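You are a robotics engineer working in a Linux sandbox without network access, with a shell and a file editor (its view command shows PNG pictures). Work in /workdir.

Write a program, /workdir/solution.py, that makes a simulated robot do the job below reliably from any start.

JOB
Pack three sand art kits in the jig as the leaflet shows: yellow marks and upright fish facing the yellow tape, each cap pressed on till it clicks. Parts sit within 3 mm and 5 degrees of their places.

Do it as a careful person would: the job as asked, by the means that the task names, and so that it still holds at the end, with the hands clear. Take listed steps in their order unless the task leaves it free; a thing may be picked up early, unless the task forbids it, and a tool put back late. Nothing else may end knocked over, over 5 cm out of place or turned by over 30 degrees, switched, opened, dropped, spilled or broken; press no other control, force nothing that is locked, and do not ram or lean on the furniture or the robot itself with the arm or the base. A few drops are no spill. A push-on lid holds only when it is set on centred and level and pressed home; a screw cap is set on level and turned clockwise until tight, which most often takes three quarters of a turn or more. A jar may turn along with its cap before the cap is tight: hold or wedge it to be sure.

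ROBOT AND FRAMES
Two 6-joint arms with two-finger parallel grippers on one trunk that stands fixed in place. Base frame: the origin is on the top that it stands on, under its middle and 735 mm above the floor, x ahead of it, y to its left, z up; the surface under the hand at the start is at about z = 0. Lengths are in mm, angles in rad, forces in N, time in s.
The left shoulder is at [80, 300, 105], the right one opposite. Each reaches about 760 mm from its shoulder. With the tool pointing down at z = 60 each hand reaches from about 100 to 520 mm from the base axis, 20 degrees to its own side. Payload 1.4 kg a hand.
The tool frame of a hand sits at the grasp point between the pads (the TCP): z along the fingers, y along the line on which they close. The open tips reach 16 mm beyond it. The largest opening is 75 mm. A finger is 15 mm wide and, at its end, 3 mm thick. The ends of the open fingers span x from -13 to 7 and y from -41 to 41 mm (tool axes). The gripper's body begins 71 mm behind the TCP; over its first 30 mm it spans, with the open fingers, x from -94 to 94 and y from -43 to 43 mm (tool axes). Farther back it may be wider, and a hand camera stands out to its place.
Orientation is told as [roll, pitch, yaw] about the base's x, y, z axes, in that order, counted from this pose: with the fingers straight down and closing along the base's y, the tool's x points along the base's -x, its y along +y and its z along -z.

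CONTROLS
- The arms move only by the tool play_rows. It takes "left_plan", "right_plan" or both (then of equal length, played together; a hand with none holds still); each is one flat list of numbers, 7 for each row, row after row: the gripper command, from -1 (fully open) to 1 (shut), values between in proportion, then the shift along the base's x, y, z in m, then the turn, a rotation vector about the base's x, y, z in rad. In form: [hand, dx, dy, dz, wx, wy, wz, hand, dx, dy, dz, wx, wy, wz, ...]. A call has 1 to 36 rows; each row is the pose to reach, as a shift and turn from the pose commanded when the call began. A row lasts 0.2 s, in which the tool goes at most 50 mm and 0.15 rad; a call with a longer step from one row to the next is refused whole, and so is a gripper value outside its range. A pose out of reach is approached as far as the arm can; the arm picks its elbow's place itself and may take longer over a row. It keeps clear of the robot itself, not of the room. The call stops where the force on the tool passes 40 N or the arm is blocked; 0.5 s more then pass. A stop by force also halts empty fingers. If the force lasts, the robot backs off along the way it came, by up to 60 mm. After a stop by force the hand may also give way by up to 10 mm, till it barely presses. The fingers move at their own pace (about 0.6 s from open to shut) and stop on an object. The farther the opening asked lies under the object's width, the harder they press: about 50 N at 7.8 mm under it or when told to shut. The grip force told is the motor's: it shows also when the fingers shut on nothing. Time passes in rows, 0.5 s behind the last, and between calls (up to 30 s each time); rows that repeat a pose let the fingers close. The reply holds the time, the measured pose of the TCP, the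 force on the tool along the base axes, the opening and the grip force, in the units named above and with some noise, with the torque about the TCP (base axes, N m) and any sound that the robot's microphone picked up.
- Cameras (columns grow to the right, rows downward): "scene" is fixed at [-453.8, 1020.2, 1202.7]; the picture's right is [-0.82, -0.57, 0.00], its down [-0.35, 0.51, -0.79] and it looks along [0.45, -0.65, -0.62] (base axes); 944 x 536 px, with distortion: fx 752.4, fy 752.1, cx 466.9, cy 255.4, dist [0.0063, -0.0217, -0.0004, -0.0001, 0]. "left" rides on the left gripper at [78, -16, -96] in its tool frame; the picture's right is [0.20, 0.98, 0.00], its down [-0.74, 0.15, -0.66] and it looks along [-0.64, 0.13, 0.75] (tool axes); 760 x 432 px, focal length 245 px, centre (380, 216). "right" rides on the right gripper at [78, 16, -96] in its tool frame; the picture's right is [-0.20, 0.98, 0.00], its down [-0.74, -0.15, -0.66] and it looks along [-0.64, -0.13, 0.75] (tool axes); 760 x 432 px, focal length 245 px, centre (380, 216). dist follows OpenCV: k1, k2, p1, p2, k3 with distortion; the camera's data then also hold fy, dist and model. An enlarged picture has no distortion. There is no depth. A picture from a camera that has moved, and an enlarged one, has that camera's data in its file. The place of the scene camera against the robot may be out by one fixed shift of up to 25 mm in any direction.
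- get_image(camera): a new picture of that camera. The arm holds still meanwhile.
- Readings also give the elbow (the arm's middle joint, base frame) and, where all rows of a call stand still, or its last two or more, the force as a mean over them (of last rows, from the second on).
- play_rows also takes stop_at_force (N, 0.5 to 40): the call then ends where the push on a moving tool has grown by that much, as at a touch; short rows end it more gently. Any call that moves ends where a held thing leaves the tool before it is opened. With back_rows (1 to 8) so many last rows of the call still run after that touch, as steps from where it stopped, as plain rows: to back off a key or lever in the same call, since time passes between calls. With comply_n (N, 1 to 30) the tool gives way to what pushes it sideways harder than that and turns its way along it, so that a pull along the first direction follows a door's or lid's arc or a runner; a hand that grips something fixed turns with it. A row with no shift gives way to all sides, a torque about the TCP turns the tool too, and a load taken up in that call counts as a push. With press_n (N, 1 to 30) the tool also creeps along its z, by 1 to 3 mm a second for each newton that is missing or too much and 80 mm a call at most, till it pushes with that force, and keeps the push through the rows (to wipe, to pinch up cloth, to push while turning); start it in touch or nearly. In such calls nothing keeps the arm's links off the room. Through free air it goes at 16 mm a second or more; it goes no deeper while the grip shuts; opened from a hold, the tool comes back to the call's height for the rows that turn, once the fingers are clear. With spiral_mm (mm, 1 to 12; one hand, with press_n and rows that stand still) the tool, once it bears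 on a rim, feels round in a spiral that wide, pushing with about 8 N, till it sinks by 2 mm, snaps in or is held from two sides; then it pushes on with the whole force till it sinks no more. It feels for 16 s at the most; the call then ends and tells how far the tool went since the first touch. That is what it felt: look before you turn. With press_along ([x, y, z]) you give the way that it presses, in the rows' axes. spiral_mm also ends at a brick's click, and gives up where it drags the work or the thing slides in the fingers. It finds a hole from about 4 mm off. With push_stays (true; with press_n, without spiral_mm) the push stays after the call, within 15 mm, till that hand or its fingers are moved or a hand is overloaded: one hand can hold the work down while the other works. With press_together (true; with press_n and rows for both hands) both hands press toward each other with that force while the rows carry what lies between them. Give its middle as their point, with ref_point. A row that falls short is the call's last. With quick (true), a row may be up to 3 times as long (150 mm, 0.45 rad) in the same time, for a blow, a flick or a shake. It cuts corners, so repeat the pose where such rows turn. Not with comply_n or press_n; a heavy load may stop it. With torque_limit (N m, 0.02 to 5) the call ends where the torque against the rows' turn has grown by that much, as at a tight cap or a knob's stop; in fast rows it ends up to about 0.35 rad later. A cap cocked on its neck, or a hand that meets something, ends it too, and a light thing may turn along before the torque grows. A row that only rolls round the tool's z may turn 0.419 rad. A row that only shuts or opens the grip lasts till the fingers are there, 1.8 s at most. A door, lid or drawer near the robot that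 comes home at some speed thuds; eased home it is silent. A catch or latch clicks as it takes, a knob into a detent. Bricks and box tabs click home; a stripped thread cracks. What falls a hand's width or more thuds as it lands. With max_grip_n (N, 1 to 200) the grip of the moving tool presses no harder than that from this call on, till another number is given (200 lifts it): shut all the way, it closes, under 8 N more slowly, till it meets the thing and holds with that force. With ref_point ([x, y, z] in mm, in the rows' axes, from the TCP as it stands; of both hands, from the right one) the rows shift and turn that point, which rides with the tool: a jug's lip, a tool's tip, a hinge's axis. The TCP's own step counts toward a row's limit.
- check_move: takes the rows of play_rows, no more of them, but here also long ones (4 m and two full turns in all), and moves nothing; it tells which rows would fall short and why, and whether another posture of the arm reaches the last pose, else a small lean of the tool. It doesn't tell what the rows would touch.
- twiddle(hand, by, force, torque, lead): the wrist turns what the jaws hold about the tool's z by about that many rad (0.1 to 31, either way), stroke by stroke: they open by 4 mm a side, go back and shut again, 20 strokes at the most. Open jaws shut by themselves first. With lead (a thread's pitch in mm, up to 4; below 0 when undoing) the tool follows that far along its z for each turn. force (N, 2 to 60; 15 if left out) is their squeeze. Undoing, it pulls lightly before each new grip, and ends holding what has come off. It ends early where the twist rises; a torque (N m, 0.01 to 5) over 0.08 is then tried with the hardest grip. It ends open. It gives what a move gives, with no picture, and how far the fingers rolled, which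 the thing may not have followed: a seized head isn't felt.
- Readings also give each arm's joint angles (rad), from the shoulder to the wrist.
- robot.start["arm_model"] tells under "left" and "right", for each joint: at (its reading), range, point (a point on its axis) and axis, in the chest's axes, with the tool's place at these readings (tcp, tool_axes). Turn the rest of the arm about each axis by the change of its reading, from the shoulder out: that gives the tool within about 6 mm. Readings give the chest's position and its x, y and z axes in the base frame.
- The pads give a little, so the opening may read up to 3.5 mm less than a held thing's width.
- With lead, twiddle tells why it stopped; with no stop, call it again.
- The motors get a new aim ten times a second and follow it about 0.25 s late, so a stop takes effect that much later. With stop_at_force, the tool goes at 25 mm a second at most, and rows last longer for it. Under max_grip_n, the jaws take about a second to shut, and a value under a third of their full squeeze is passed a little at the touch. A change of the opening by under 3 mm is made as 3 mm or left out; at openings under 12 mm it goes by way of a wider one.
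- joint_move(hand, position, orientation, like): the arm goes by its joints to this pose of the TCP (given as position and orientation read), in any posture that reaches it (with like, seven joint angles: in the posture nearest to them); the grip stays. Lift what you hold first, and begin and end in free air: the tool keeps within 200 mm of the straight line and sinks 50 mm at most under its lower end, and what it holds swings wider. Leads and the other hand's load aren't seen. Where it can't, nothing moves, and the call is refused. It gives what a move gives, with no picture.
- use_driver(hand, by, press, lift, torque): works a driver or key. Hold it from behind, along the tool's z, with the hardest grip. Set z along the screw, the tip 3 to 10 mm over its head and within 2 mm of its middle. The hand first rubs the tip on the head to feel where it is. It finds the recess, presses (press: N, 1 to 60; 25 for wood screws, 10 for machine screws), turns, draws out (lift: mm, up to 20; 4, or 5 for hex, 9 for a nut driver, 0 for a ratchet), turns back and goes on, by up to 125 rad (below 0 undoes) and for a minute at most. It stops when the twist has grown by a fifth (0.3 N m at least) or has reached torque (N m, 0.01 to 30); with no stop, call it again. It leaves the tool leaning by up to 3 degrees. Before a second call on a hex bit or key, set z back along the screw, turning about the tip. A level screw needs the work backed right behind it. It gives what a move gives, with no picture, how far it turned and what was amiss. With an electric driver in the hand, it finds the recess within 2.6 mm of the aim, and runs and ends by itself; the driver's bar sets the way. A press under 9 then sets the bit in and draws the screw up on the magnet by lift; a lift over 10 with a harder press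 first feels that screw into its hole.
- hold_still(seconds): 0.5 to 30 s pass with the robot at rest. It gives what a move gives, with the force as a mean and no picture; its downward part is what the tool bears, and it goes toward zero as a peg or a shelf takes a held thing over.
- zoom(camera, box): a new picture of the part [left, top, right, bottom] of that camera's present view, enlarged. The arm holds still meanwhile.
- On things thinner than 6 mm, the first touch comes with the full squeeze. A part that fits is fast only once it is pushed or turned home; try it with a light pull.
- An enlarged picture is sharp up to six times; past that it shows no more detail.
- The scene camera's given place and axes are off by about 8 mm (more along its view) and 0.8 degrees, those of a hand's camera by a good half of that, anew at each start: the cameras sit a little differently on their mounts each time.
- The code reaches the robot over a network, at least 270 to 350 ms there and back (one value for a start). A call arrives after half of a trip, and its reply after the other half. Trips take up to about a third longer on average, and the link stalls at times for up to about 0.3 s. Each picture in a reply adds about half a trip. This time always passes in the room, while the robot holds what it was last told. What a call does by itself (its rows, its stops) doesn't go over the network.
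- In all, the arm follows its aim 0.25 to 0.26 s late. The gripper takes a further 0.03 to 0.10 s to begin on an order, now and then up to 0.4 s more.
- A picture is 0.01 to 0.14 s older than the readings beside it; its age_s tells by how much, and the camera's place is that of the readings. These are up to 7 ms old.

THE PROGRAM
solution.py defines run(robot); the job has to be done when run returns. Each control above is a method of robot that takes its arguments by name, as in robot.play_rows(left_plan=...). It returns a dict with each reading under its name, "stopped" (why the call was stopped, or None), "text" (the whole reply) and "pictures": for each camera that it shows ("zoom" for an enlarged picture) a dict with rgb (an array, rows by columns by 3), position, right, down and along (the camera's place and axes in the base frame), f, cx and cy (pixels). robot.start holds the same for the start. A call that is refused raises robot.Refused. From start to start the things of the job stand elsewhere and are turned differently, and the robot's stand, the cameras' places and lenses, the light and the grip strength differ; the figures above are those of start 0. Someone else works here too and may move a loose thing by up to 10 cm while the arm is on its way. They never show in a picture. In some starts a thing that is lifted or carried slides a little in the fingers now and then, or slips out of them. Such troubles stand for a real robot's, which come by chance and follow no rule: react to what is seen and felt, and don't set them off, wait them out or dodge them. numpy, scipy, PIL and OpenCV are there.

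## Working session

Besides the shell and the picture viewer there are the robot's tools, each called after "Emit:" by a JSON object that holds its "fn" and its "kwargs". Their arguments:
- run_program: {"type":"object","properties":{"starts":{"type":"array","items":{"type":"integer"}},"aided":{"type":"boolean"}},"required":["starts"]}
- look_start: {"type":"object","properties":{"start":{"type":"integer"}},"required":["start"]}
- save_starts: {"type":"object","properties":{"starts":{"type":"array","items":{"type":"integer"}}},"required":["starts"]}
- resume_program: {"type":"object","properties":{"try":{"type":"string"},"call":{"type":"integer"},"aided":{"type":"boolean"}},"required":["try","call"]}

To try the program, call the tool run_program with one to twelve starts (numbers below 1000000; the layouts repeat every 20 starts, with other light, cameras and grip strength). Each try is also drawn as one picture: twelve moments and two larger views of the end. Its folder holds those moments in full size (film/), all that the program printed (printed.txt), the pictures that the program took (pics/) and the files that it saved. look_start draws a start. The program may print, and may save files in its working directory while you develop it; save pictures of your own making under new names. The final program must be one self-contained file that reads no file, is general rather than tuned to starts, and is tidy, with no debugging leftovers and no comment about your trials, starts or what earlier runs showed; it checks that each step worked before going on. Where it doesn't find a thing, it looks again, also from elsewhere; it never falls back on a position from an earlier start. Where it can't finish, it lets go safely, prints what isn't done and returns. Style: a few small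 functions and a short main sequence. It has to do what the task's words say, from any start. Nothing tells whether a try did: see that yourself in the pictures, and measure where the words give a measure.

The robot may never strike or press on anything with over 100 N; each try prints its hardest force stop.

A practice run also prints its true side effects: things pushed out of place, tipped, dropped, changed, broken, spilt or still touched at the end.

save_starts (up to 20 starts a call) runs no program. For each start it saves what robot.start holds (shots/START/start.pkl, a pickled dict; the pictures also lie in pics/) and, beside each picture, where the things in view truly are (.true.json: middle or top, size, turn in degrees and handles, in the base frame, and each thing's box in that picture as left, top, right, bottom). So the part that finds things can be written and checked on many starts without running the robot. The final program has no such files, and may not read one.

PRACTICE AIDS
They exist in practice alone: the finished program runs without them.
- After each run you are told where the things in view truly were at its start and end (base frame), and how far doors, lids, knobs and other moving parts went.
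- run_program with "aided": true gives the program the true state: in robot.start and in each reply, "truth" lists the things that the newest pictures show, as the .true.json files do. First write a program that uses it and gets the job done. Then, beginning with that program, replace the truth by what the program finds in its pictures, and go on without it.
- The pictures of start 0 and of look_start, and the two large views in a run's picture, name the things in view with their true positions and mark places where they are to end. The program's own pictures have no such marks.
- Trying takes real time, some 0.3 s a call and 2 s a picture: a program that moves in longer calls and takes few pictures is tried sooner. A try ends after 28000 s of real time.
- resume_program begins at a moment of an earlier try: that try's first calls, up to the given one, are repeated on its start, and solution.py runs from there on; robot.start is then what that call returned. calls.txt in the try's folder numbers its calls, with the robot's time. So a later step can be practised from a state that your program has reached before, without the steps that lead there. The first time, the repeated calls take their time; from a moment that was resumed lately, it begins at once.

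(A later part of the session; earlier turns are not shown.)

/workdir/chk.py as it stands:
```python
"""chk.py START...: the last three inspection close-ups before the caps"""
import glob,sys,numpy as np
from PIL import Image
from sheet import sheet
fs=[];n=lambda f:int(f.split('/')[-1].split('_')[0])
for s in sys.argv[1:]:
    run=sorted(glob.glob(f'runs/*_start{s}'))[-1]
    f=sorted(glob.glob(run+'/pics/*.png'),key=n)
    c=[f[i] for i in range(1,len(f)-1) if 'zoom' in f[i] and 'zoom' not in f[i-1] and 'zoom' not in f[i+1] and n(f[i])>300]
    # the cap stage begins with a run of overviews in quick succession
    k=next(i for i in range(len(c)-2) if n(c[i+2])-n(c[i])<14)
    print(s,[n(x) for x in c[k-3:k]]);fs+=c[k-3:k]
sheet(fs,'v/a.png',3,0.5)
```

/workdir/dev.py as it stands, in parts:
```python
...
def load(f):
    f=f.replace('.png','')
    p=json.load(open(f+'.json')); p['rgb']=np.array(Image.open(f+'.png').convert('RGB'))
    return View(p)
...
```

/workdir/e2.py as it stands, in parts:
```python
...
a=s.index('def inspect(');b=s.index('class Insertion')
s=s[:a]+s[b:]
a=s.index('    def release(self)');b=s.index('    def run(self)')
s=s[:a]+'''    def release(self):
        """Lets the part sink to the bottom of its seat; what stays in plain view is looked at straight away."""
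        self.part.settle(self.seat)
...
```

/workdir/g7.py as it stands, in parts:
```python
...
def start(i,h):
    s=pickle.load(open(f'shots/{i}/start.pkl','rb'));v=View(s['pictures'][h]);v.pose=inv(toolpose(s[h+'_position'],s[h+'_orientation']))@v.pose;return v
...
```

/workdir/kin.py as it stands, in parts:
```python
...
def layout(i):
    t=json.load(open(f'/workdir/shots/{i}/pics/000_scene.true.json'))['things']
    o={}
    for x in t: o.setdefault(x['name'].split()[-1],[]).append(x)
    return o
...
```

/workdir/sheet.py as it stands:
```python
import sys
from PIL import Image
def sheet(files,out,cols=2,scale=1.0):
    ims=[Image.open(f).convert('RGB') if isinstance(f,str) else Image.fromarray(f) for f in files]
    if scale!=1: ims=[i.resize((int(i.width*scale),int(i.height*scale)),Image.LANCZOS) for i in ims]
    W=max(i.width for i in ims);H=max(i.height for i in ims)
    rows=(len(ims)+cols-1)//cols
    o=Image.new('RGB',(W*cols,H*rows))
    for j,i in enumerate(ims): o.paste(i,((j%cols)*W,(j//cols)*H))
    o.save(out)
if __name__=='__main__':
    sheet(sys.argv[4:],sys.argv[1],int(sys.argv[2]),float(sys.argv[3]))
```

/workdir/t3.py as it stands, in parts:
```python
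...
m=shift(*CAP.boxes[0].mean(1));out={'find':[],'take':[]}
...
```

View /workdir/v/a.png

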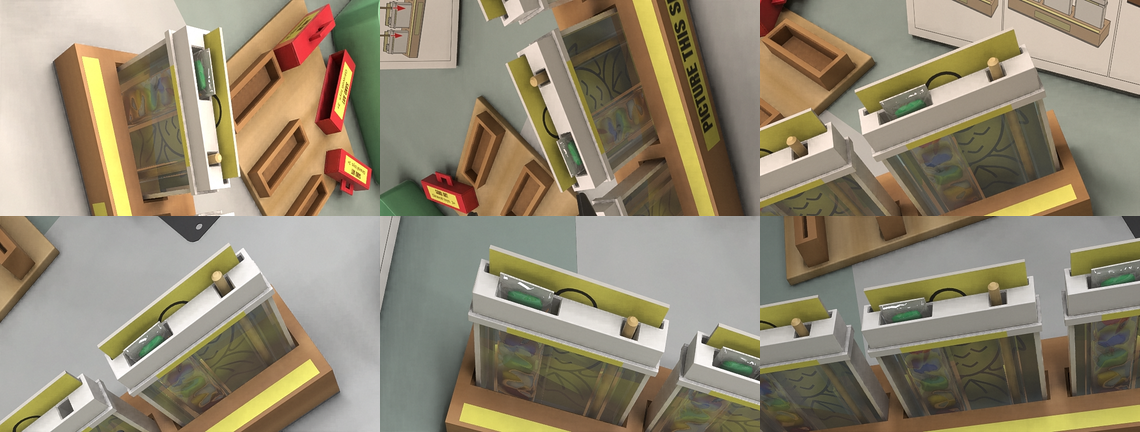

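Emit:
{"fn": "run_program", "kwargs": {"starts": [70,71,72,73,74,75,76,77]}}

```text
start 70: the program ran to its end; ended at 1268 s after 737 calls; force stops 0; side effects: none; picture: runs/035_start70/film.png
truly, at the start (base frame, mm): packing jig middle [275.0, -120.0, 20.0], turned -90.0 degrees; clear kit case middle [215.0, 137.0, 65.0], turned -90.0 degrees; fish picture board middle [214.0, -375.0, 71.0], turned -90.0 degrees; carded sand strip middle [215.0, -458.0, 67.0], turned -90.0 degrees; long peeling stick middle [213.0, -509.0, 68.0], turned -90.0 degrees; clear kit case middle [295.0, 137.0, 65.0], turned -90.0 degrees; fish picture board middle [294.0, -375.0, 71.0], turned -90.0 degrees; carded sand strip middle [295.0, -458.0, 67.0], turned -90.0 degrees; long peeling stick middle [294.0, -512.0, 68.0], turned -90.0 degrees; clear kit case middle [375.0, 137.0, 65.0], turned -90.0 degrees; fish picture board middle [377.0, -375.0, 71.0], turned -90.0 degrees; carded sand strip middle [375.0, -458.0, 67.0], turned -90.0 degrees; long peeling stick middle [376.0, -508.0, 68.0], turned -90.0 degrees; red header cap middle [215.0, 255.0, 33.0], turned -90.0 degrees; red header cap middle [295.0, 255.0, 33.0], turned -90.0 degrees; red header cap middle [375.0, 255.0, 33.0], turned -90.0 degrees
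truly, at the end (base frame, mm): packing jig middle [275.0, -120.0, 20.0], turned -90.0 degrees; clear kit case middle [275.0, -120.0, 64.0], turned -90.0 degrees; fish picture board middle [281.0, -11.0, 73.0], turned -90.0 degrees; carded sand strip middle [272.0, -208.0, 69.0], turned -89.0 degrees; long peeling stick middle [271.0, -149.0, 70.0], turned 9.0 degrees; clear kit case middle [275.0, -229.0, 64.0], turned -90.0 degrees; fish picture board middle [280.0, -119.0, 73.0], turned -90.0 degrees; carded sand strip middle [274.0, 11.0, 69.0], turned -88.0 degrees; long peeling stick middle [272.0, -257.0, 70.0], turned 11.0 degrees; clear kit case middle [276.0, -10.0, 64.0], turned -90.0 degrees; fish picture board middle [281.0, -228.0, 73.0], turned -90.0 degrees; carded sand strip middle [272.0, -100.0, 69.0], turned -90.0 degrees; long peeling stick middle [275.0, -38.0, 70.0], turned -15.0 degrees; red header cap middle [275.0, -229.0, 128.0], turned -90.0 degrees; red header cap middle [275.0, -120.0, 128.0], turned -90.0 degrees; red header cap middle [276.0, -10.0, 128.0], turned -90.0 degrees

start 71: the program ran to its end; ended at 1419 s after 796 calls; force stops 0; side effects: none; picture: runs/035_start71/film.png
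truly, at the start (base frame, mm): packing jig middle [252.0, -81.0, 20.0], turned 9.0 degrees; clear kit case middle [215.0, 137.0, 65.0], turned -90.0 degrees; fish picture board middle [214.0, -375.0, 71.0], turned -90.0 degrees; carded sand strip middle [215.0, -458.0, 67.0], turned -90.0 degrees; long peeling stick middle [213.0, -509.0, 68.0], turned -90.0 degrees; clear kit case middle [295.0, 137.0, 65.0], turned -90.0 degrees; fish picture board middle [294.0, -375.0, 71.0], turned -90.0 degrees; carded sand strip middle [295.0, -458.0, 67.0], turned -90.0 degrees; long peeling stick middle [294.0, -512.0, 68.0], turned -90.0 degrees; clear kit case middle [375.0, 137.0, 65.0], turned -90.0 degrees; fish picture board middle [377.0, -375.0, 71.0], turned -90.0 degrees; carded sand strip middle [375.0, -458.0, 67.0], turned -90.0 degrees; long peeling stick middle [376.0, -508.0, 68.0], turned -90.0 degrees; red header cap middle [215.0, 255.0, 33.0], turned -90.0 degrees; red header cap middle [295.0, 255.0, 33.0], turned -90.0 degrees; red header cap middle [369.0, 303.0, 21.0], turned -13.0 degrees
truly, at the end (base frame, mm): packing jig middle [252.0, -81.0, 20.0], turned 9.0 degrees; clear kit case middle [361.0, -63.0, 64.0], turned 9.0 degrees; fish picture board middle [252.0, -75.0, 73.0], turned 9.0 degrees; clear kit case middle [253.0, -81.0, 64.0], turned 9.0 degrees; fish picture board middle [362.0, -57.0, 73.0], turned 9.0 degrees; clear kit case middle [144.0, -99.0, 64.0], turned 9.0 degrees; fish picture board middle [142.0, -94.0, 73.0], turned 9.0 degrees; red header cap middle [253.0, -81.0, 128.0], turned -171.0 degrees; red header cap middle [361.0, -63.0, 128.0], turned -171.0 degrees; red header cap middle [144.0, -99.0, 129.0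], turned -170.0 degrees

start 72: the simulator could not run this start; take another

start 73: the program ran to its end; ended at 1499 s after 834 calls; force stops 0; side effects: none; picture: runs/035_start73/film.png
truly, at the start (base frame, mm): packing jig middle [238.0, -44.0, 20.0], turned 173.0 degrees; clear kit case middle [221.0, 147.0, 65.0], turned -96.0 degrees; fish picture board middle [214.0, -375.0, 71.0], turned -90.0 degrees; carded sand strip middle [215.0, -458.0, 67.0], turned -90.0 degrees; long peeling stick middle [213.0, -509.0, 68.0], turned -90.0 degrees; clear kit case middle [300.0, 139.0, 65.0], turned -96.0 degrees; fish picture board middle [294.0, -375.0, 71.0], turned -90.0 degrees; carded sand strip middle [295.0, -458.0, 67.0], turned -90.0 degrees; long peeling stick middle [294.0, -512.0, 68.0], turned -90.0 degrees; clear kit case middle [380.0, 131.0, 65.0], turned -96.0 degrees; fish picture board middle [377.0, -375.0, 71.0], turned -90.0 degrees; carded sand strip middle [375.0, -458.0, 67.0], turned -90.0 degrees; long peeling stick middle [376.0, -508.0, 68.0], turned -90.0 degrees; red header cap middle [233.0, 265.0, 33.0], turned -96.0 degrees; red header cap middle [272.0, 251.0, 21.0], turned -100.0 degrees; red header cap middle [370.0, 270.0, 21.0], turned 96.0 degrees
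truly, at the end (base frame, mm): packing jig middle [238.0, -44.0, 20.0], turned 173.0 degrees; clear kit case middle [238.0, -44.0, 64.0], turned 173.0 degrees; fish picture board middle [126.0, -37.0, 73.0], turned 173.0 degrees; carded sand strip middle [151.0, -30.0, 69.0], turned 173.0 degrees; long peeling stick middle [212.0, -36.0, 70.0], turned -38.0 degrees; clear kit case middle [348.0, -58.0, 64.0], turned 173.0 degrees; fish picture board middle [347.0, -64.0, 73.0], turned 173.0 degrees; carded sand strip middle [263.0, -42.0, 69.0], turned 173.0 degrees; long peeling stick middle [321.0, -50.0, 70.0], turned -38.0 degrees; clear kit case middle [128.0, -31.0, 64.0], turned 173.0 degrees; fish picture board middle [238.0, -49.0, 73.0], turned 173.0 degrees; carded sand strip middle [369.0, -55.0, 69.0], turned 173.0 degrees; long peeling stick middle [101.0, -25.0, 70.0], turned 37.0 degrees; red header cap middle [238.0, -44.0, 128.0], turned -7.0 degrees; red header cap middle [348.0, -58.0, 128.0], turned 173.0 degrees; red header cap middle [128.0, -31.0, 128.0], turned -7.0 degrees

start 74: the program ran to its end; ended at 1600 s after 920 calls; force stops 0; side effects: none; picture: runs/035_start74/film.png
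truly, at the start (base frame, mm): packing jig middle [318.0, 174.0, 20.0], turned -150.0 degrees; clear kit case middle [265.0, 387.0, 65.0], turned -90.0 degrees; fish picture board middle [264.0, -125.0, 71.0], turned -90.0 degrees; carded sand strip middle [265.0, -208.0, 67.0], turned -90.0 degrees; long peeling stick middle [263.0, -259.0, 68.0], turned -90.0 degrees; clear kit case middle [345.0, 387.0, 65.0], turned -90.0 degrees; fish picture board middle [344.0, -125.0, 71.0], turned -90.0 degrees; carded sand strip middle [345.0, -208.0, 67.0], turned -90.0 degrees; long peeling stick middle [344.0, -262.0, 68.0], turned -90.0 degrees; clear kit case middle [425.0, 387.0, 65.0], turned -90.0 degrees; fish picture board middle [427.0, -125.0, 71.0], turned -90.0 degrees; carded sand strip middle [425.0, -208.0, 67.0], turned -90.0 degrees; long peeling stick middle [426.0, -258.0, 68.0], turned -90.0 degrees; red header cap middle [265.0, 505.0, 33.0], turned -90.0 degrees; red header cap middle [332.0, 515.0, 21.0], turned 82.0 degrees; red header cap middle [444.0, 492.0, 21.0], turned 155.0 degrees
truly, at the end (base frame, mm): packing jig middle [318.0, 174.0, 20.0], turned -150.0 degrees; clear kit case middle [413.0, 229.0, 64.0], turned -150.0 degrees; fish picture board middle [417.0, 224.0, 73.0], turned -150.0 degrees; carded sand strip middle [337.0, 190.0, 69.0], turned -150.0 degrees; long peeling stick middle [387.0, 215.0, 70.0], turned -104.0 degrees; clear kit case middle [318.0, 175.0, 64.0], turned -150.0 degrees; fish picture board middle [226.0, 116.0, 73.0], turned -150.0 degrees; carded sand strip middle [243.0, 133.0, 69.0], turned -150.0 degrees; long peeling stick middle [294.0, 164.0, 70.0], turned -4.0 degrees; clear kit case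 middle [223.0, 120.0, 64.0], turned -150.0 degrees; fish picture board middle [320.0, 170.0, 73.0], turned -150.0 degrees; carded sand strip middle [431.0, 245.0, 69.0], turned -150.0 degrees; long peeling stick middle [199.0, 109.0, 70.0], turned 2.0 degrees; red header cap middle [413.0, 229.0, 128.0], turned -150.0 degrees; red header cap middle [223.0, 120.0, 128.0], turned 30.0 degrees; red header cap middle [318.0, 175.0, 128.0], turned 30.0 degrees

start 75: the program ran to its end; ended at 1571 s after 884 calls; force stops 0; side effects: none; picture: runs/035_start75/film.png
truly, at the start (base frame, mm): packing jig middle [251.0, -104.0, 20.0], turned 35.0 degrees; clear kit case middle [211.0, 135.0, 65.0], turned -92.0 degrees; fish picture board middle [214.0, -375.0, 71.0], turned -90.0 degrees; carded sand strip middle [215.0, -458.0, 67.0], turned -90.0 degrees; long peeling stick middle [213.0, -509.0, 68.0], turned -90.0 degrees; clear kit case middle [291.0, 132.0, 65.0], turned -92.0 degrees; fish picture board middle [294.0, -375.0, 71.0], turned -90.0 degrees; carded sand strip middle [295.0, -458.0, 67.0], turned -90.0 degrees; long peeling stick middle [294.0, -512.0, 68.0], turned -90.0 degrees; clear kit case middle [370.0, 130.0, 65.0], turned -92.0 degrees; fish picture board middle [377.0, -375.0, 71.0], turned -90.0 degrees; carded sand strip middle [375.0, -458.0, 67.0], turned -90.0 degrees; long peeling stick middle [376.0, -508.0, 68.0], turned -90.0 degrees; red header cap middle [219.0, 232.0, 21.0], turned 9.0 degrees; red header cap middle [294.0, 250.0, 33.0], turned -92.0 degrees; red header cap middle [403.0, 235.0, 21.0], turned -163.0 degrees
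truly, at the end (base frame, mm): packing jig middle [251.0, -104.0, 20.0], turned 35.0 degrees; clear kit case middle [162.0, -167.0, 64.0], turned 35.0 degrees; fish picture board middle [338.0, -36.0, 73.0], turned 35.0 degrees; clear kit case middle [252.0, -104.0, 64.0], turned 35.0 degrees; fish picture board middle [161.0, -163.0, 73.0], turned 35.0 degrees; clear kit case middle [342.0, -41.0, 64.0], turned 35.0 degrees; fish picture board middle [249.0, -101.0, 73.0], turned 35.0 degrees; red header cap middle [252.0, -104.0, 128.0], turned -145.0 degrees; red header cap middle [162.0, -167.0, 129.0], turned -145.0 degrees; red header cap middle [342.0, -41.0, 129.0], turned -145.0 degrees

start 76: the program ran to its end; ended at 1466 s after 830 calls; force stops 0; side effects: none; picture: runs/035_start76/film.png
truly, at the start (base frame, mm): packing jig middle [245.0, -53.0, 20.0], turned 12.0 degrees; clear kit case middle [224.0, 136.0, 65.0], turned -95.0 degrees; fish picture board middle [214.0, -375.0, 71.0], turned -90.0 degrees; carded sand strip middle [215.0, -458.0, 67.0], turned -90.0 degrees; long peeling stick middle [213.0, -509.0, 68.0], turned -90.0 degrees; clear kit case middle [304.0, 129.0, 65.0], turned -95.0 degrees; fish picture board middle [294.0, -375.0, 71.0], turned -90.0 degrees; carded sand strip middle [295.0, -458.0, 67.0], turned -90.0 degrees; long peeling stick middle [294.0, -512.0, 68.0], turned -90.0 degrees; clear kit case middle [383.0, 123.0, 65.0], turned -95.0 degrees; fish picture board middle [377.0, -375.0, 71.0], turned -90.0 degrees; carded sand strip middle [375.0, -458.0, 67.0], turned -90.0 degrees; long peeling stick middle [376.0, -508.0, 68.0], turned -90.0 degrees; red header cap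 middle [243.0, 286.0, 21.0], turned 78.0 degrees; red header cap middle [311.0, 283.0, 21.0], turned -92.0 degrees; red header cap middle [410.0, 270.0, 21.0], turned 88.0 degrees
truly, at the end (base frame, mm): packing jig middle [245.0, -53.0, 20.0], turned 12.0 degrees; clear kit case middle [137.0, -77.0, 64.0], turned 12.0 degrees; fish picture board middle [352.0, -25.0, 73.0], turned 12.0 degrees; clear kit case middle [245.0, -53.0, 64.0], turned 12.0 degrees; fish picture board middle [136.0, -72.0, 73.0], turned 12.0 degrees; clear kit case middle [353.0, -30.0, 64.0], turned 12.0 degrees; fish picture board middle [244.0, -46.0, 73.0], turned 12.0 degrees; red header cap middle [245.0, -53.0, 128.0], turned -168.0 degrees; red header cap middle [137.0, -77.0, 129.0], turned 12.0 degrees; red header cap middle [353.0, -30.0, 128.0], turned 12.0 degrees

start 77: the program ran to its end; ended at 1417 s after 785 calls; force stops 0; side effects: none; picture: runs/035_start77/film.png
truly, at the start (base frame, mm): packing jig middle [238.0, -22.0, 20.0], turned -10.0 degrees; clear kit case middle [225.0, 137.0, 65.0], turned -88.0 degrees; fish picture board middle [214.0, -375.0, 71.0], turned -90.0 degrees; carded sand strip middle [215.0, -458.0, 67.0], turned -90.0 degrees; long peeling stick middle [213.0, -509.0, 68.0], turned -90.0 degrees; clear kit case middle [305.0, 140.0, 65.0], turned -88.0 degrees; fish picture board middle [294.0, -375.0, 71.0], turned -90.0 degrees; carded sand strip middle [295.0, -458.0, 67.0], turned -90.0 degrees; long peeling stick middle [294.0, -512.0, 68.0], turned -90.0 degrees; clear kit case middle [385.0, 143.0, 65.0], turned -88.0 degrees; fish picture board middle [377.0, -375.0, 71.0], turned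 -90.0 degrees; carded sand strip middle [375.0, -458.0, 67.0], turned -90.0 degrees; long peeling stick middle [376.0, -508.0, 68.0], turned -90.0 degrees; red header cap middle [220.0, 255.0, 33.0], turned -88.0 degrees; red header cap middle [300.0, 258.0, 33.0], turned -88.0 degrees; red header cap middle [418.0, 317.0, 21.0], turned 141.0 degrees
truly, at the end (base frame, mm): packing jig middle [238.0, -22.0, 20.0], turned -10.0 degrees; clear kit case middle [130.0, -2.0, 64.0], turned -10.0 degrees; fish picture board middle [348.0, -36.0, 73.0], turned -10.0 degrees; clear kit case middle [239.0, -22.0, 64.0], turned -10.0 degrees; fish picture board middle [132.0, 2.0, 73.0], turned -10.0 degrees; clear kit case middle [347.0, -42.0, 64.0], turned -10.0 degrees; fish picture board middle [241.0, -16.0, 73.0], turned -10.0 degrees; red header cap middle [239.0, -22.0, 128.0], turned -10.0 degrees; red header cap middle [130.0, -2.0, 128.0], turned -10.0 degrees; red header cap middle [347.0, -42.0, 129.0], turned 170.0 degrees
```

```bash
cd /workdir; ls runs | tail -9; ls runs/035_start72 2>&1 | head; for s in 70 71 73 74 75 76 77; do head -c 300 runs/035_start$s/printed.txt; done; python chk.py 71 75 76 77
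```

```text
034_start68
034_start69
035_start70
035_start71
035_start73
035_start74
035_start75
035_start76
035_start77
ls: cannot access 'runs/035_start72': No such file or directory
71 [535, 578, 624]
75 [642, 687, 733]
76 [546, 590, 635]
77 [539, 584, 632]
```

View /workdir/v/a.png

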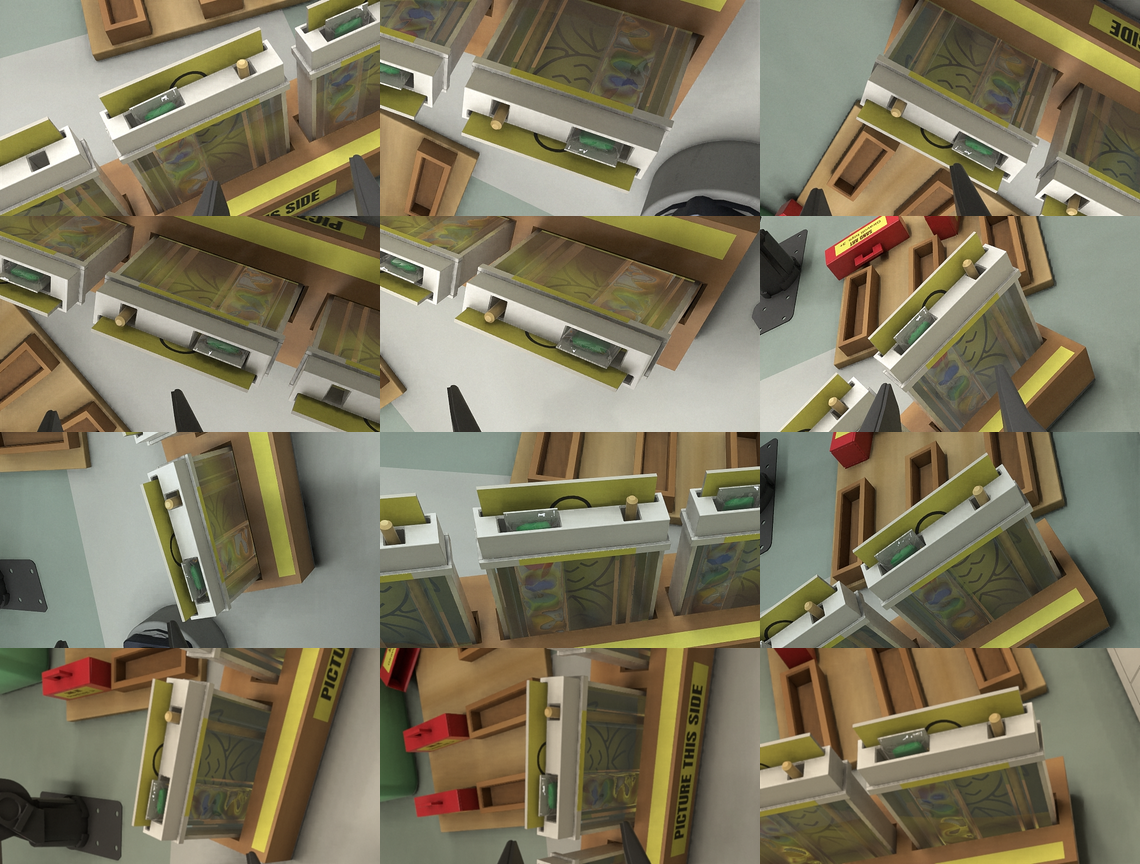

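```bash
cd /workdir; cat > sig.py <<'E'
"""sig.py RUNPREFIX: the sequence of pictures (l, r, s = plain; z = zoom), to spot re-surveys"""
import glob,sys,re
n=lambda f:int(f.split('/')[-1].split('_')[0])
for run in sorted(sum([glob.glob(f'runs/{p}_start*') for p in sys.argv[1:]],[])):
    f=sorted(glob.glob(run+'/pics/*.png'),key=n)
    s=''.join(x.split('_')[-1][0] for x in f)
    stock=[n(f[m.start()]) for m in re.finditer('[lr]{4,}',s)]
    pokes=[n(f[m.start()]) for m in re.finditer('z{6,}',s)]
    print(run[5:],len(f),'surveys at',stock,'long zoom runs',[(n(f[m.start()]),len(m.group())) for m in re.finditer('z{6,}',s) if len(m.group()) not in (6,7)])
    if len(sys.argv)==2: print(s)
E
python sig.py 034 035; python sig.py 024 | head -8
```

```text
034_start62 251 surveys at [7, 627] long zoom runs []
034_start63 269 surveys at [8, 686] long zoom runs []
034_start64 259 surveys at [7, 627] long zoom runs []
034_start65 271 surveys at [8, 177, 595, 653] long zoom runs []
034_start66 270 surveys at [8, 650] long zoom runs []
034_start67 251 surveys at [7, 625] long zoom runs []
034_start68 276 surveys at [8, 142, 538, 690] long zoom runs []
034_start69 276 surveys at [8, 62, 704] long zoom runs []
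035_start70 245 surveys at [7, 615] long zoom runs []
035_start71 258 surveys at [7, 629] long zoom runs []
035_start73 263 surveys at [7, 662] long zoom runs []
035_start74 299 surveys at [7, 757] long zoom runs []
035_start75 288 surveys at [7, 738] long zoom runs []
035_start76 270 surveys at [7, 641] long zoom runs []
035_start77 253 surveys at [8, 637] long zoom runs []
024_start54 298 surveys at [7, 720, 757] long zoom runs []
slrzlrlrrrrllllzlzlzlzlzzzllrzzzzzzlzzzllrzzzzzzlzzzllrzzzzzzrzzzrrlzzzzzlzrzzzrrlzzzzzlzlzzzlrzrzzzlzlzzzlrzzzzzlzrzzzrrlzzzzzlzlzzzlrzrzzzlzlzzzlrzzzzzlzlzzzlrzrzzzlzlzzzlrzzzzzlzrzzzrrlzzzzzlzrzzzrrlzzzzzlzlzzzllrzlrllrzzzzzlzlrllzlzlzlzzzlrzzzzzzlzzzlzzzrzrzzzrlzzzzzzrzzzlzzzrzrzzzrlzzzzzzlzzz
024_start55 218 surveys at [7, 389, 462, 476, 491, 546, 561, 578, 596, 613, 668, 682, 698] long zoom runs []
slrzrrlrrrrllllzlzlzlzrzzzrlzlzzzrzrzzzrlzzzzzzrzzzrlzlzzzrzrzzzrlzzzzzzrzzzrlzlzzzrzrzzzrlzzzzzzrzzzrrlzzzzzrzrzzzrrrlzrrzrzzzrrlzzzzzrzrrlrzrrlrzzrllrrrrrllllrrlrzrrlrzrrlrzrrlrzrrlrzzrllrrrrrllllrrlrzrrlrzrrlrzrrlrz
024_start56 268 surveys at [7, 647] long zoom runs [(782, 10)]
slrzrrlrrrrllllzlzlzlzlzzzllrzzzzzzlzzzllrzzzzzzlzzzllrzzzzzzrzzzrrlzzzzzrzrzzzrrlzzzzzrzrzzzrrlzzzzzrzrzzzrrlzzzzzrzrzzzrrlzzzzzrzrzzzrrlzzzzzrzrzzzrzrzzzrrlzzzzzrzrzzzrrlzzzzzrzrzzzrrlzzzzzrzrrllzlzlzlzzzrzrzzzrlzzzzzzrzzzlzzzrzrzzzrlzzzzzzzzzzrzzzlzzzrzrzzzrlzzzzzz
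024_start57 256 surveys at [7, 637] long zoom runs []
slrzrrlrrrrllllzlzlzlzlzzzllrzzzzzzlzzzllrzzzzzzlzzzllrzzzzzzrzzzrrlzzzzzrzrzzzrrlzzzzzrzrzzzrrlzzzzzrzrzzzrrlzzzzzrzrzzzrrlzzzzzrzrzzzrzrzzzrrlzzzzzrzrzzzrrlzzzzzrzrzzzrrlzzzzzrzrzzzrrlzzzzzrzrrllzlzlzlzzzlrzzzzzzlzzzlzzzlrzzzzzzlzzzlzzzrzrzzzrlzzzzzzlzzz
```

Emit:
{"fn": "look_start", "kwargs": {"start": 72}}

```text
start 72: the simulator could not run this start; take another
```

```bash
cd /workdir; python - <<'E'
import glob
from sheet import sheet
n=lambda f:int(f.split('/')[-1].split('_')[0])
fs=[]
for s,k in((65,177),(65,595),(68,142),(68,538)):
    f=sorted(glob.glob(f'runs/034_start{s}/pics/*.png'),key=n)
    i=[n(x) for x in f].index(k)
    print(s,[x.split('/')[-1][:-4] for x in f[i-8:i+10]])
    fs+=f[i-4:i]
f=sorted(glob.glob(f'runs/034_start69/pics/*.png'),key=n);print([x.split('/')[-1][:-4] for x in f[:40]])
sheet(fs,'v/a.png',4,0.46)
E
```

```text
65 ['144_zoom', '146_zoom', '147_zoom', '156_zoom', '162_left', '164_zoom', '166_zoom', '168_zoom', '177_left', '181_left', '185_left', '188_right', '193_left', '198_left', '202_right', '203_zoom', '205_zoom', '206_zoom']
65 ['567_zoom', '568_zoom', '570_zoom', '571_zoom', '583_right', '584_zoom', '589_left', '590_zoom', '595_left', '599_right', '604_left', '609_left', '610_zoom', '612_zoom', '614_zoom', '624_left', '627_left', '629_right']
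68 ['108_zoom', '110_zoom', '111_zoom', '121_zoom', '127_left', '128_zoom', '130_zoom', '132_zoom', '142_left', '145_left', '150_right', '152_right', '157_left', '160_left', '164_right', '165_zoom', '167_zoom', '168_zoom']
68 ['509_zoom', '510_zoom', '521_right', '522_zoom', '526_left', '527_zoom', '529_zoom', '531_zoom', '538_right', '540_right', '544_left', '547_right', '548_zoom', '552_right', '553_zoom', '555_zoom', '557_zoom', '567_right']
['000_scene', '000_left', '000_right', '004_zoom', '008_left', '014_right', '020_left', '026_right', '028_right', '031_right', '033_right', '040_left', '046_left', '052_left', '054_left', '058_zoom', '062_left', '066_right', '071_left', '076_right', '079_right', '081_right', '083_right', '088_left', '093_left', '098_left', '101_left', '104_zoom', '108_left', '109_zoom', '112_left', '113_zoom', '117_left', '118_zoom', '122_left', '123_zoom', '125_zoom', '127_zoom', '136_left', '141_left']
```

View /workdir/v/a.png

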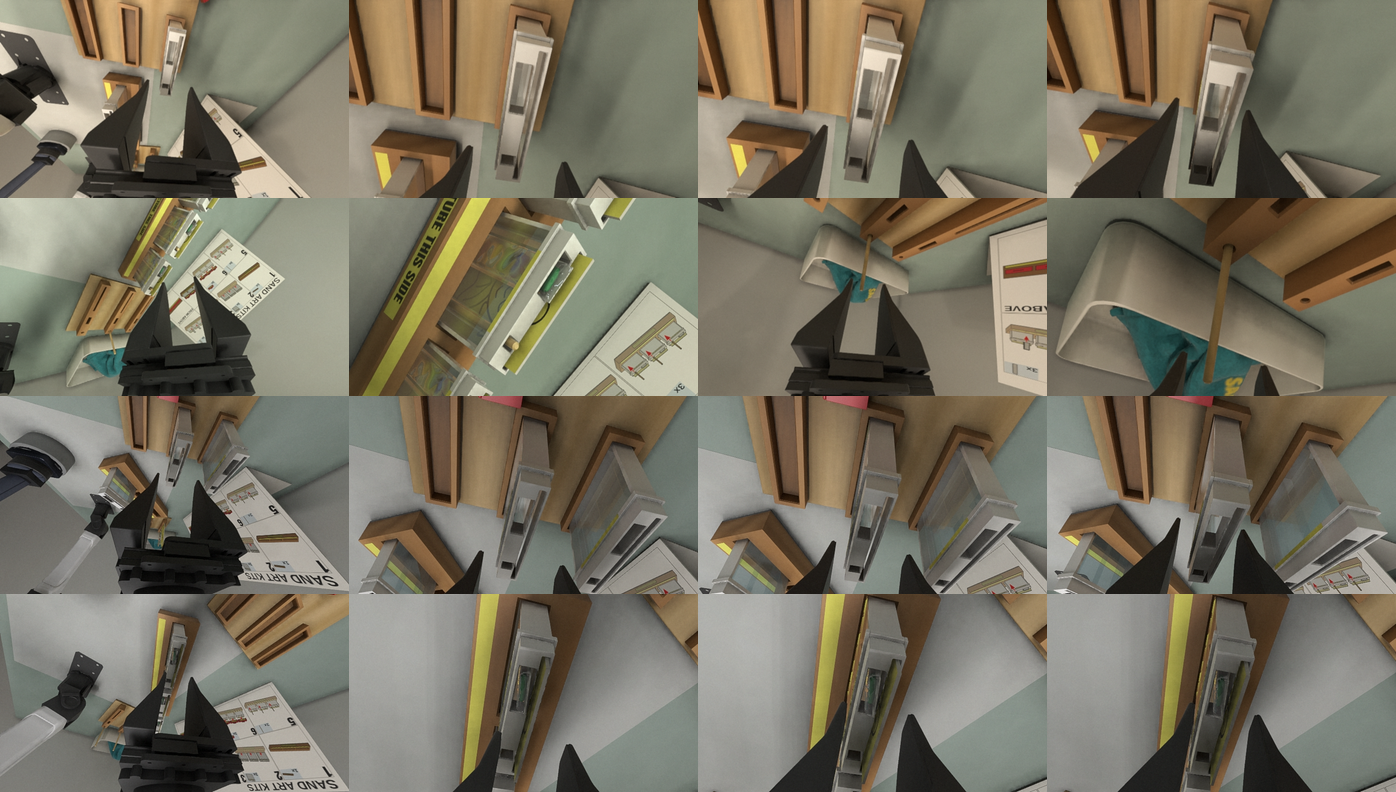

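```bash
cd /workdir; cat mock.py; cat mockall.sh; cat dev.py | head -60
```

```text
"""kinematic mock with oracle vision: checks the logic only"""
import sys,os,glob,json,pickle,time
os.makedirs('/workdir/v/mock',exist_ok=True);sys.path.insert(0,'/workdir')
from kin import layout
os.chdir('/workdir/v/mock')
def play(i):
    G={};src=''.join(open(f).read() for f in sorted(glob.glob('/workdir/src/[a-z]_*.py')))+open('/workdir/devtail.py').read().replace("'log.txt'",f"'log{i}.txt'")
    open('all.py','w').write(src);exec(compile(src,'all.py','exec'),G);globals().update({k:v for k,v in G.items() if k not in('run','time','sys')})
    L=layout(i);J=shift(*L['jig'][0]['centre'][:2])@turn('z',L['jig'][0]['yaw'])
    R=shift(L['strip'][1]['centre'][0],L['strip'][1]['centre'][1]+33)@turn('z',-90)
    c=L['case'][1];T=shift(*c['centre'][:2])@turn('z',c['yaw'])@shift(-58)
    caps=[shift(*c['centre'])@turn('z',c['yaw'])@turn('x',c['tilt'])@shift(z=-24) for c in L['cap']]
    true={id(JIG):[J],id(RACK):[R],id(TRAY):[T],id(CAP):caps}
    class Robot:
        Refused=RuntimeError
        def __init__(s):
            s.start=pickle.load(open(f'/workdir/shots/{i}/start.pkl','rb'));s.st={k:v for k,v in s.start.items() if k!='pictures'};s.worst=99;s.pics=0
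        def play_rows(s,left_plan=None,right_plan=None,**o):
            h='left' if left_plan else 'right';P=np.reshape(left_plan or right_plan,(-1,7));assert len(P)<=36
            arm=STATE['cell'].arms[h=='right'];Rs=Rotation.from_rotvec(np.vstack([[0,0,0],P[:,4:]]))
            assert (Rs[1:]*Rs[:-1].inv()).magnitude().max()<.15 and np.linalg.norm(np.diff(np.vstack([[0,0,0],P[:,1:4]]),axis=0),axis=1).max()<.05
            Ts=np.tile(arm.told,(len(P),1,1));Ts[:,:3,3]+=P[:,1:4]*1000;Ts[:,:3,:3]=Rs[1:].as_matrix()@arm.told[:3,:3]
            q,sl=inverse(arm.base,Ts);m=np.minimum(np.minimum(q-LOWER,UPPER-q).min(1),sl).min()
            if m<0: say('   MOCK limit',m);print('limit',round(m,3),end=' ')
            s.st[h+'_position']=Ts[-1,:3,3];s.st[h+'_orientation']=Rotation.from_matrix((Ts[-1]@DOWN)[:3,:3]).as_euler('xyz')
            gap=(1-P[-1,0])*37.5
            if gap<1:
                f=sys._getframe()
                while f and f.f_code.co_name!='take': f=f.f_back
                gap=f.f_locals['width']-1 if f and f.f_locals['arm'] is arm else s.st[h+'_finger_gap']
            s.st[h+'_finger_gap']=gap;s.st['time']+=.2*len(P)+.85
            return dict(s.st,heard='snap' if sys._getframe(4).f_code.co_name=='press' and sys._getframe(3).f_code.co_name=='push' else None)
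        def get_image(s,camera): s.pics+=1;return {'pictures':{camera:dict(s.start['pictures'][camera])}}
        def zoom(s,camera,box): s.pics+=1;assert min(box)>=0 and camera=='scene' or box[2]<=760 and box[3]<=432;return {'pictures':{'zoom':dict(s.start['pictures'][camera])}}
    def ofit(views,shape,riders,guess,others,doubt,tries):
        return Fit(.8,200,1,guess,np.diag([4]*3+[1e4]*3),np.zeros(6))
    def ofind(s,view,thing,rests,area,least):
        if not hasattr(thing,'mock'): thing.mock=true[id(thing.shape)].pop(0)
        thing.put(None,thing.mock,spread(HERE,1,.1));return True
    if not os.environ.get('REAL'): G['fit']=ofit;Cell.find=ofind;G['vote']=lambda *a:0;G['skew']=lambda *a:0;G['hues']=lambda v,p,a,z:np.ones((9,2))*(z==108)
    r=Robot();print(i,end=': ');G['run'](r)
    t=open(f'log{i}.txt').read();print('   t=%.0f pics %d handovers %d setbacks'%(r.st['time'],r.pics,t.count('>> hand_over')),[l[11:] for l in t.split('\n') if l.startswith('!!')],'done',sum(bool(x.home) for x in STATE['cell'].things),flush=True)
for i in map(int,sys.argv[1:]): play(i)
export OMP_NUM_THREADS=1 OPENBLAS_NUM_THREADS=1; cd /workdir; (python mock.py 0 1 2 3 4 5 6 7 8 9 > v/mock1.txt 2>&1 & python mock.py 10 11 12 13 14 15 16 17 18 19 > v/mock2.txt 2>&1; wait); cat v/mock1.txt v/mock2.txt | grep -v "^  File\|^    \|^cpu\|^Setback" | sed 's/Traceback.*/TB/' | paste -sd' ' | sed 's/ \([0-9]*:\)/\n\1/g; s/  */ /g' | cut -c1-200
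import json, glob, pickle, time, os
from PIL import Image
_src=''.join(open(f).read() for f in sorted(glob.glob('/workdir/src/[a-z]_*.py')))
open('/workdir/v/_all.py','w').write(_src)
exec(compile(_src,'/workdir/v/_all.py','exec'))
np.set_printoptions(precision=2,suppress=True,linewidth=200)
def load(f):
    f=f.replace('.png','')
    p=json.load(open(f+'.json')); p['rgb']=np.array(Image.open(f+'.png').convert('RGB'))
    return View(p)
def draw(view,items,others=[],k=2,crop=None,reach=1):
    im=cv2.resize(view.rgb.astype(np.uint8),None,fx=k,fy=k,interpolation=cv2.INTER_CUBIC)
    for i,(shape,pose) in enumerate(items):
        m,n,c=outline(view,shape,pose,others+[x for j,x in enumerate(items) if j!=i],reach,3000)
        px=(view.pixels(apply(inv(view.pose)@pose,m))+0.5)*k-0.5
        col=[(0,255,255),(255,0,255),(0,255,0),(0,80,255)][i%4]
        for p in px: cv2.circle(im,tuple((p*16).astype(int)),10,col,-1,cv2.LINE_AA,4)
    if crop: im=im[crop[1]*k:crop[3]*k,crop[0]*k:crop[2]*k]
    return im
def save(ims,out,cols=2,scale=1.0):
    import sheet
    sheet.sheet(ims if isinstance(ims,list) else [ims],out,cols if isinstance(ims,list) else 1,scale)
def camdoubt(view,pose,mm=8,deg=3):
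    return spread(inv(pose)@view.pose,mm,deg)
def camerr(view,true,est):
    """true camera pose relative to the read one, in base axes"""
    C=true@inv(est)@view.pose
    return np.r_[C[:3,3]-view.pose[:3,3],np.degrees(Rotation.from_matrix(C[:3,:3]@view.pose[:3,:3].T).as_rotvec())]
def rectify(view,pose,x0,x1,y0,y1,k,grid=10):
    """picture of the plane z=0 of pose"""
    X,Y=np.meshgrid(np.arange(x0,x1,1/k),np.arange(y1,y0,-1/k))
    P=np.stack([X,Y,0*X],-1).reshape(-1,3)
    px=view.pixels(apply(inv(view.pose)@pose,P)).reshape(X.shape+(2,))
    im=cv2.remap(view.rgb,px.astype(np.float32),None,cv2.INTER_CUBIC).clip(0,255).astype(np.uint8)
    for x in np.arange(np.ceil(x0/grid)*grid,x1,grid):
        u=int(round((x-x0)*k));cv2.line(im,(u,0),(u,8),(0,0,255),1);cv2.putText(im,'%g'%x,(u-8,20),0,0.35,(0,0,255))
        for y in np.arange(np.ceil(y0/grid)*grid,y1,grid):
            v=int(round((y1-y)*k));cv2.circle(im,(u,v),1,(0,0,255),-1)
    for y in np.arange(np.ceil(y0/grid)*grid,y1,grid):
        v=int(round((y1-y)*k));cv2.putText(im,'%g'%y,(2,v+4),0,0.35,(0,0,255))
    return im
def param_fit(make,par,free,shots,iters=4,sig=1.5,others=None,quiet=False):
    """make(par,view)->faces ; shots: list of [views,guess,doubt]"""
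    par=dict(par);p0=dict(par);poses=[]
    for k,(vs,T,D) in enumerate(shots):
        P,s=fit(vs[:1],Shape(make(par,vs[0])),T,others(k) if others else [],D);poses.append(P)
    for it in range(iters):
        nf=len(free);N=nf+6*len(shots);data=[]
        for k,(vs,T,D) in enumerate(shots):
            for v in vs:
                S=Shape(make(par,v));Q=S.quads
                A=Q.reshape(-1,3);B=np.roll(Q,-1,1).reshape(-1,3)
                dQ=[]
                for n in free:
                    q=dict(par);q[n]+=0.01;dQ.append((np.array([x for x,_ in make(q,v)],float)-Q)/0.01)
                dQ=np.array(dQ);dA=dQ.reshape(len(free),-1,3);dB=np.roll(dQ,-1,2).reshape(len(free),-1,3)
                e=outline(v,S,poses[k],others(k) if others else [],1,900)
                if not len(e[0]): continue
                sl,pl,st=edge_offsets(v,poses[k],e)
                m=e[0];d=B-A;t=np.clip(((m[:,None]-A)*d).sum(2)/((d*d).sum(1)+1e-9),0,1)
```

```bash
cd /workdir; python - <<'E'
from kin import layout
import numpy as np,pickle
for i in range(20):
    L=layout(i);s=pickle.load(open(f'shots/{i}/start.pkl','rb'))
    r=np.array(L['strip'][1]['centre'][:2])+(0,33)
    off=r-(295,-425)
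    print(i,'off',off.round(),'jig',(np.array(L['jig'][0]['centre'][:2])-off).round(),round(L['jig'][0]['yaw']),'case',(np.array(L['case'][1]['centre'][:2])-off).round(),round(L['case'][1]['yaw']),'caps',[(tuple((np.array(c['centre'][:2])-off).round().astype(int).tolist()),round(c['yaw']),round(c['tilt'])) for c in L['cap']])
E
```

```text
0 off [0. 0.] jig [ 253. -101.] 89 case [295. 137.] -90 caps [((215, 255), -90, 0), ((302, 293), 113, 90), ((360, 296), -93, 90)]
1 off [  0. 250.] jig [263. -98.] 61 case [297. 144.] -91 caps [((218, 263), -91, 0), ((325, 274), 99, 90), ((402, 292), -144, 90)]
2 off [ 50. 250.] jig [ 238. -193.] -171 case [297. 140.] -94 caps [((225, 263), -94, 0), ((304, 309), -171, 90), ((385, 253), -94, 0)]
3 off [0. 0.] jig [249. -85.] 144 case [277. 135.] -91 caps [((220, 289), 55, 90), ((279, 253), -91, 0), ((373, 303), -176, 90)]
4 off [0. 0.] jig [263. -84.] -32 case [295. 137.] -90 caps [((215, 255), -90, 0), ((307, 295), 118, 90), ((408, 254), 38, 90)]
5 off [  0. 300.] jig [ 275. -120.] -90 case [295. 137.] -90 caps [((215, 255), -90, 0), ((312, 291), -105, 90), ((390, 262), -52, 90)]
6 off [0. 0.] jig [263. -85.] 168 case [295. 137.] -90 caps [((219, 241), 8, 90), ((249, 300), 6, 90), ((372, 290), 61, 90)]
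7 off [0. 0.] jig [261. -95.] -166 case [298. 152.] -85 caps [((214, 250), 176, 90), ((288, 269), -85, 0), ((368, 277), -85, 0)]
8 off [0. 0.] jig [ 250. -106.] -59 case [306. 147.] -87 caps [((219, 261), -87, 0), ((261, 249), -85, 90), ((334, 285), 74, 90)]
9 off [-50. 350.] jig [ 257. -235.] 172 case [295. 137.] -90 caps [((221, 297), -131, 90), ((295, 255), -90, 0), ((375, 255), -90, 0)]
10 off [0. 0.] jig [ 275. -120.] -90 case [295. 137.] -90 caps [((215, 255), -90, 0), ((295, 255), -90, 0), ((375, 255), -90, 0)]
11 off [0. 0.] jig [252. -81.] 9 case [295. 137.] -90 caps [((215, 255), -90, 0), ((295, 255), -90, 0), ((369, 303), -13, 90)]
12 off [0. 0.] jig [240.   1.] -173 case [295. 137.] -90 caps [((215, 255), -90, 0), ((295, 255), -90, 0), ((390, 285), -50, 90)]
13 off [0. 0.] jig [238. -44.] 173 case [300. 139.] -96 caps [((233, 265), -96, 0), ((272, 251), -100, 90), ((370, 270), 96, 90)]
14 off [ 50. 250.] jig [268. -76.] -150 case [295. 137.] -90 caps [((215, 255), -90, 0), ((282, 265), 82, 90), ((394, 242), 155, 90)]
15 off [0. 0.] jig [ 251. -104.] 35 case [291. 132.] -92 caps [((219, 232), 9, 90), ((294, 250), -92, 0), ((403, 235), -163, 90)]
16 off [0. 0.] jig [245. -53.] 12 case [304. 129.] -95 caps [((243, 286), 78, 90), ((311, 283), -92, 90), ((410, 270), 88, 90)]
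17 off [0. 0.] jig [238. -22.] -10 case [305. 140.] -88 caps [((220, 255), -88, 0), ((300, 258), -88, 0), ((418, 317), 141, 97)]
18 off [0. 0.] jig [ 238. -103.] 11 case [295. 137.] -90 caps [((218, 295), 105, 90), ((295, 255), -90, 0), ((389, 262), -89, 90)]
19 off [0. 0.] jig [251. -25.] 172 case [294. 145.] -91 caps [((216, 264), -91, 0), ((312, 283), -90, 90), ((376, 261), -91, 0)]
```

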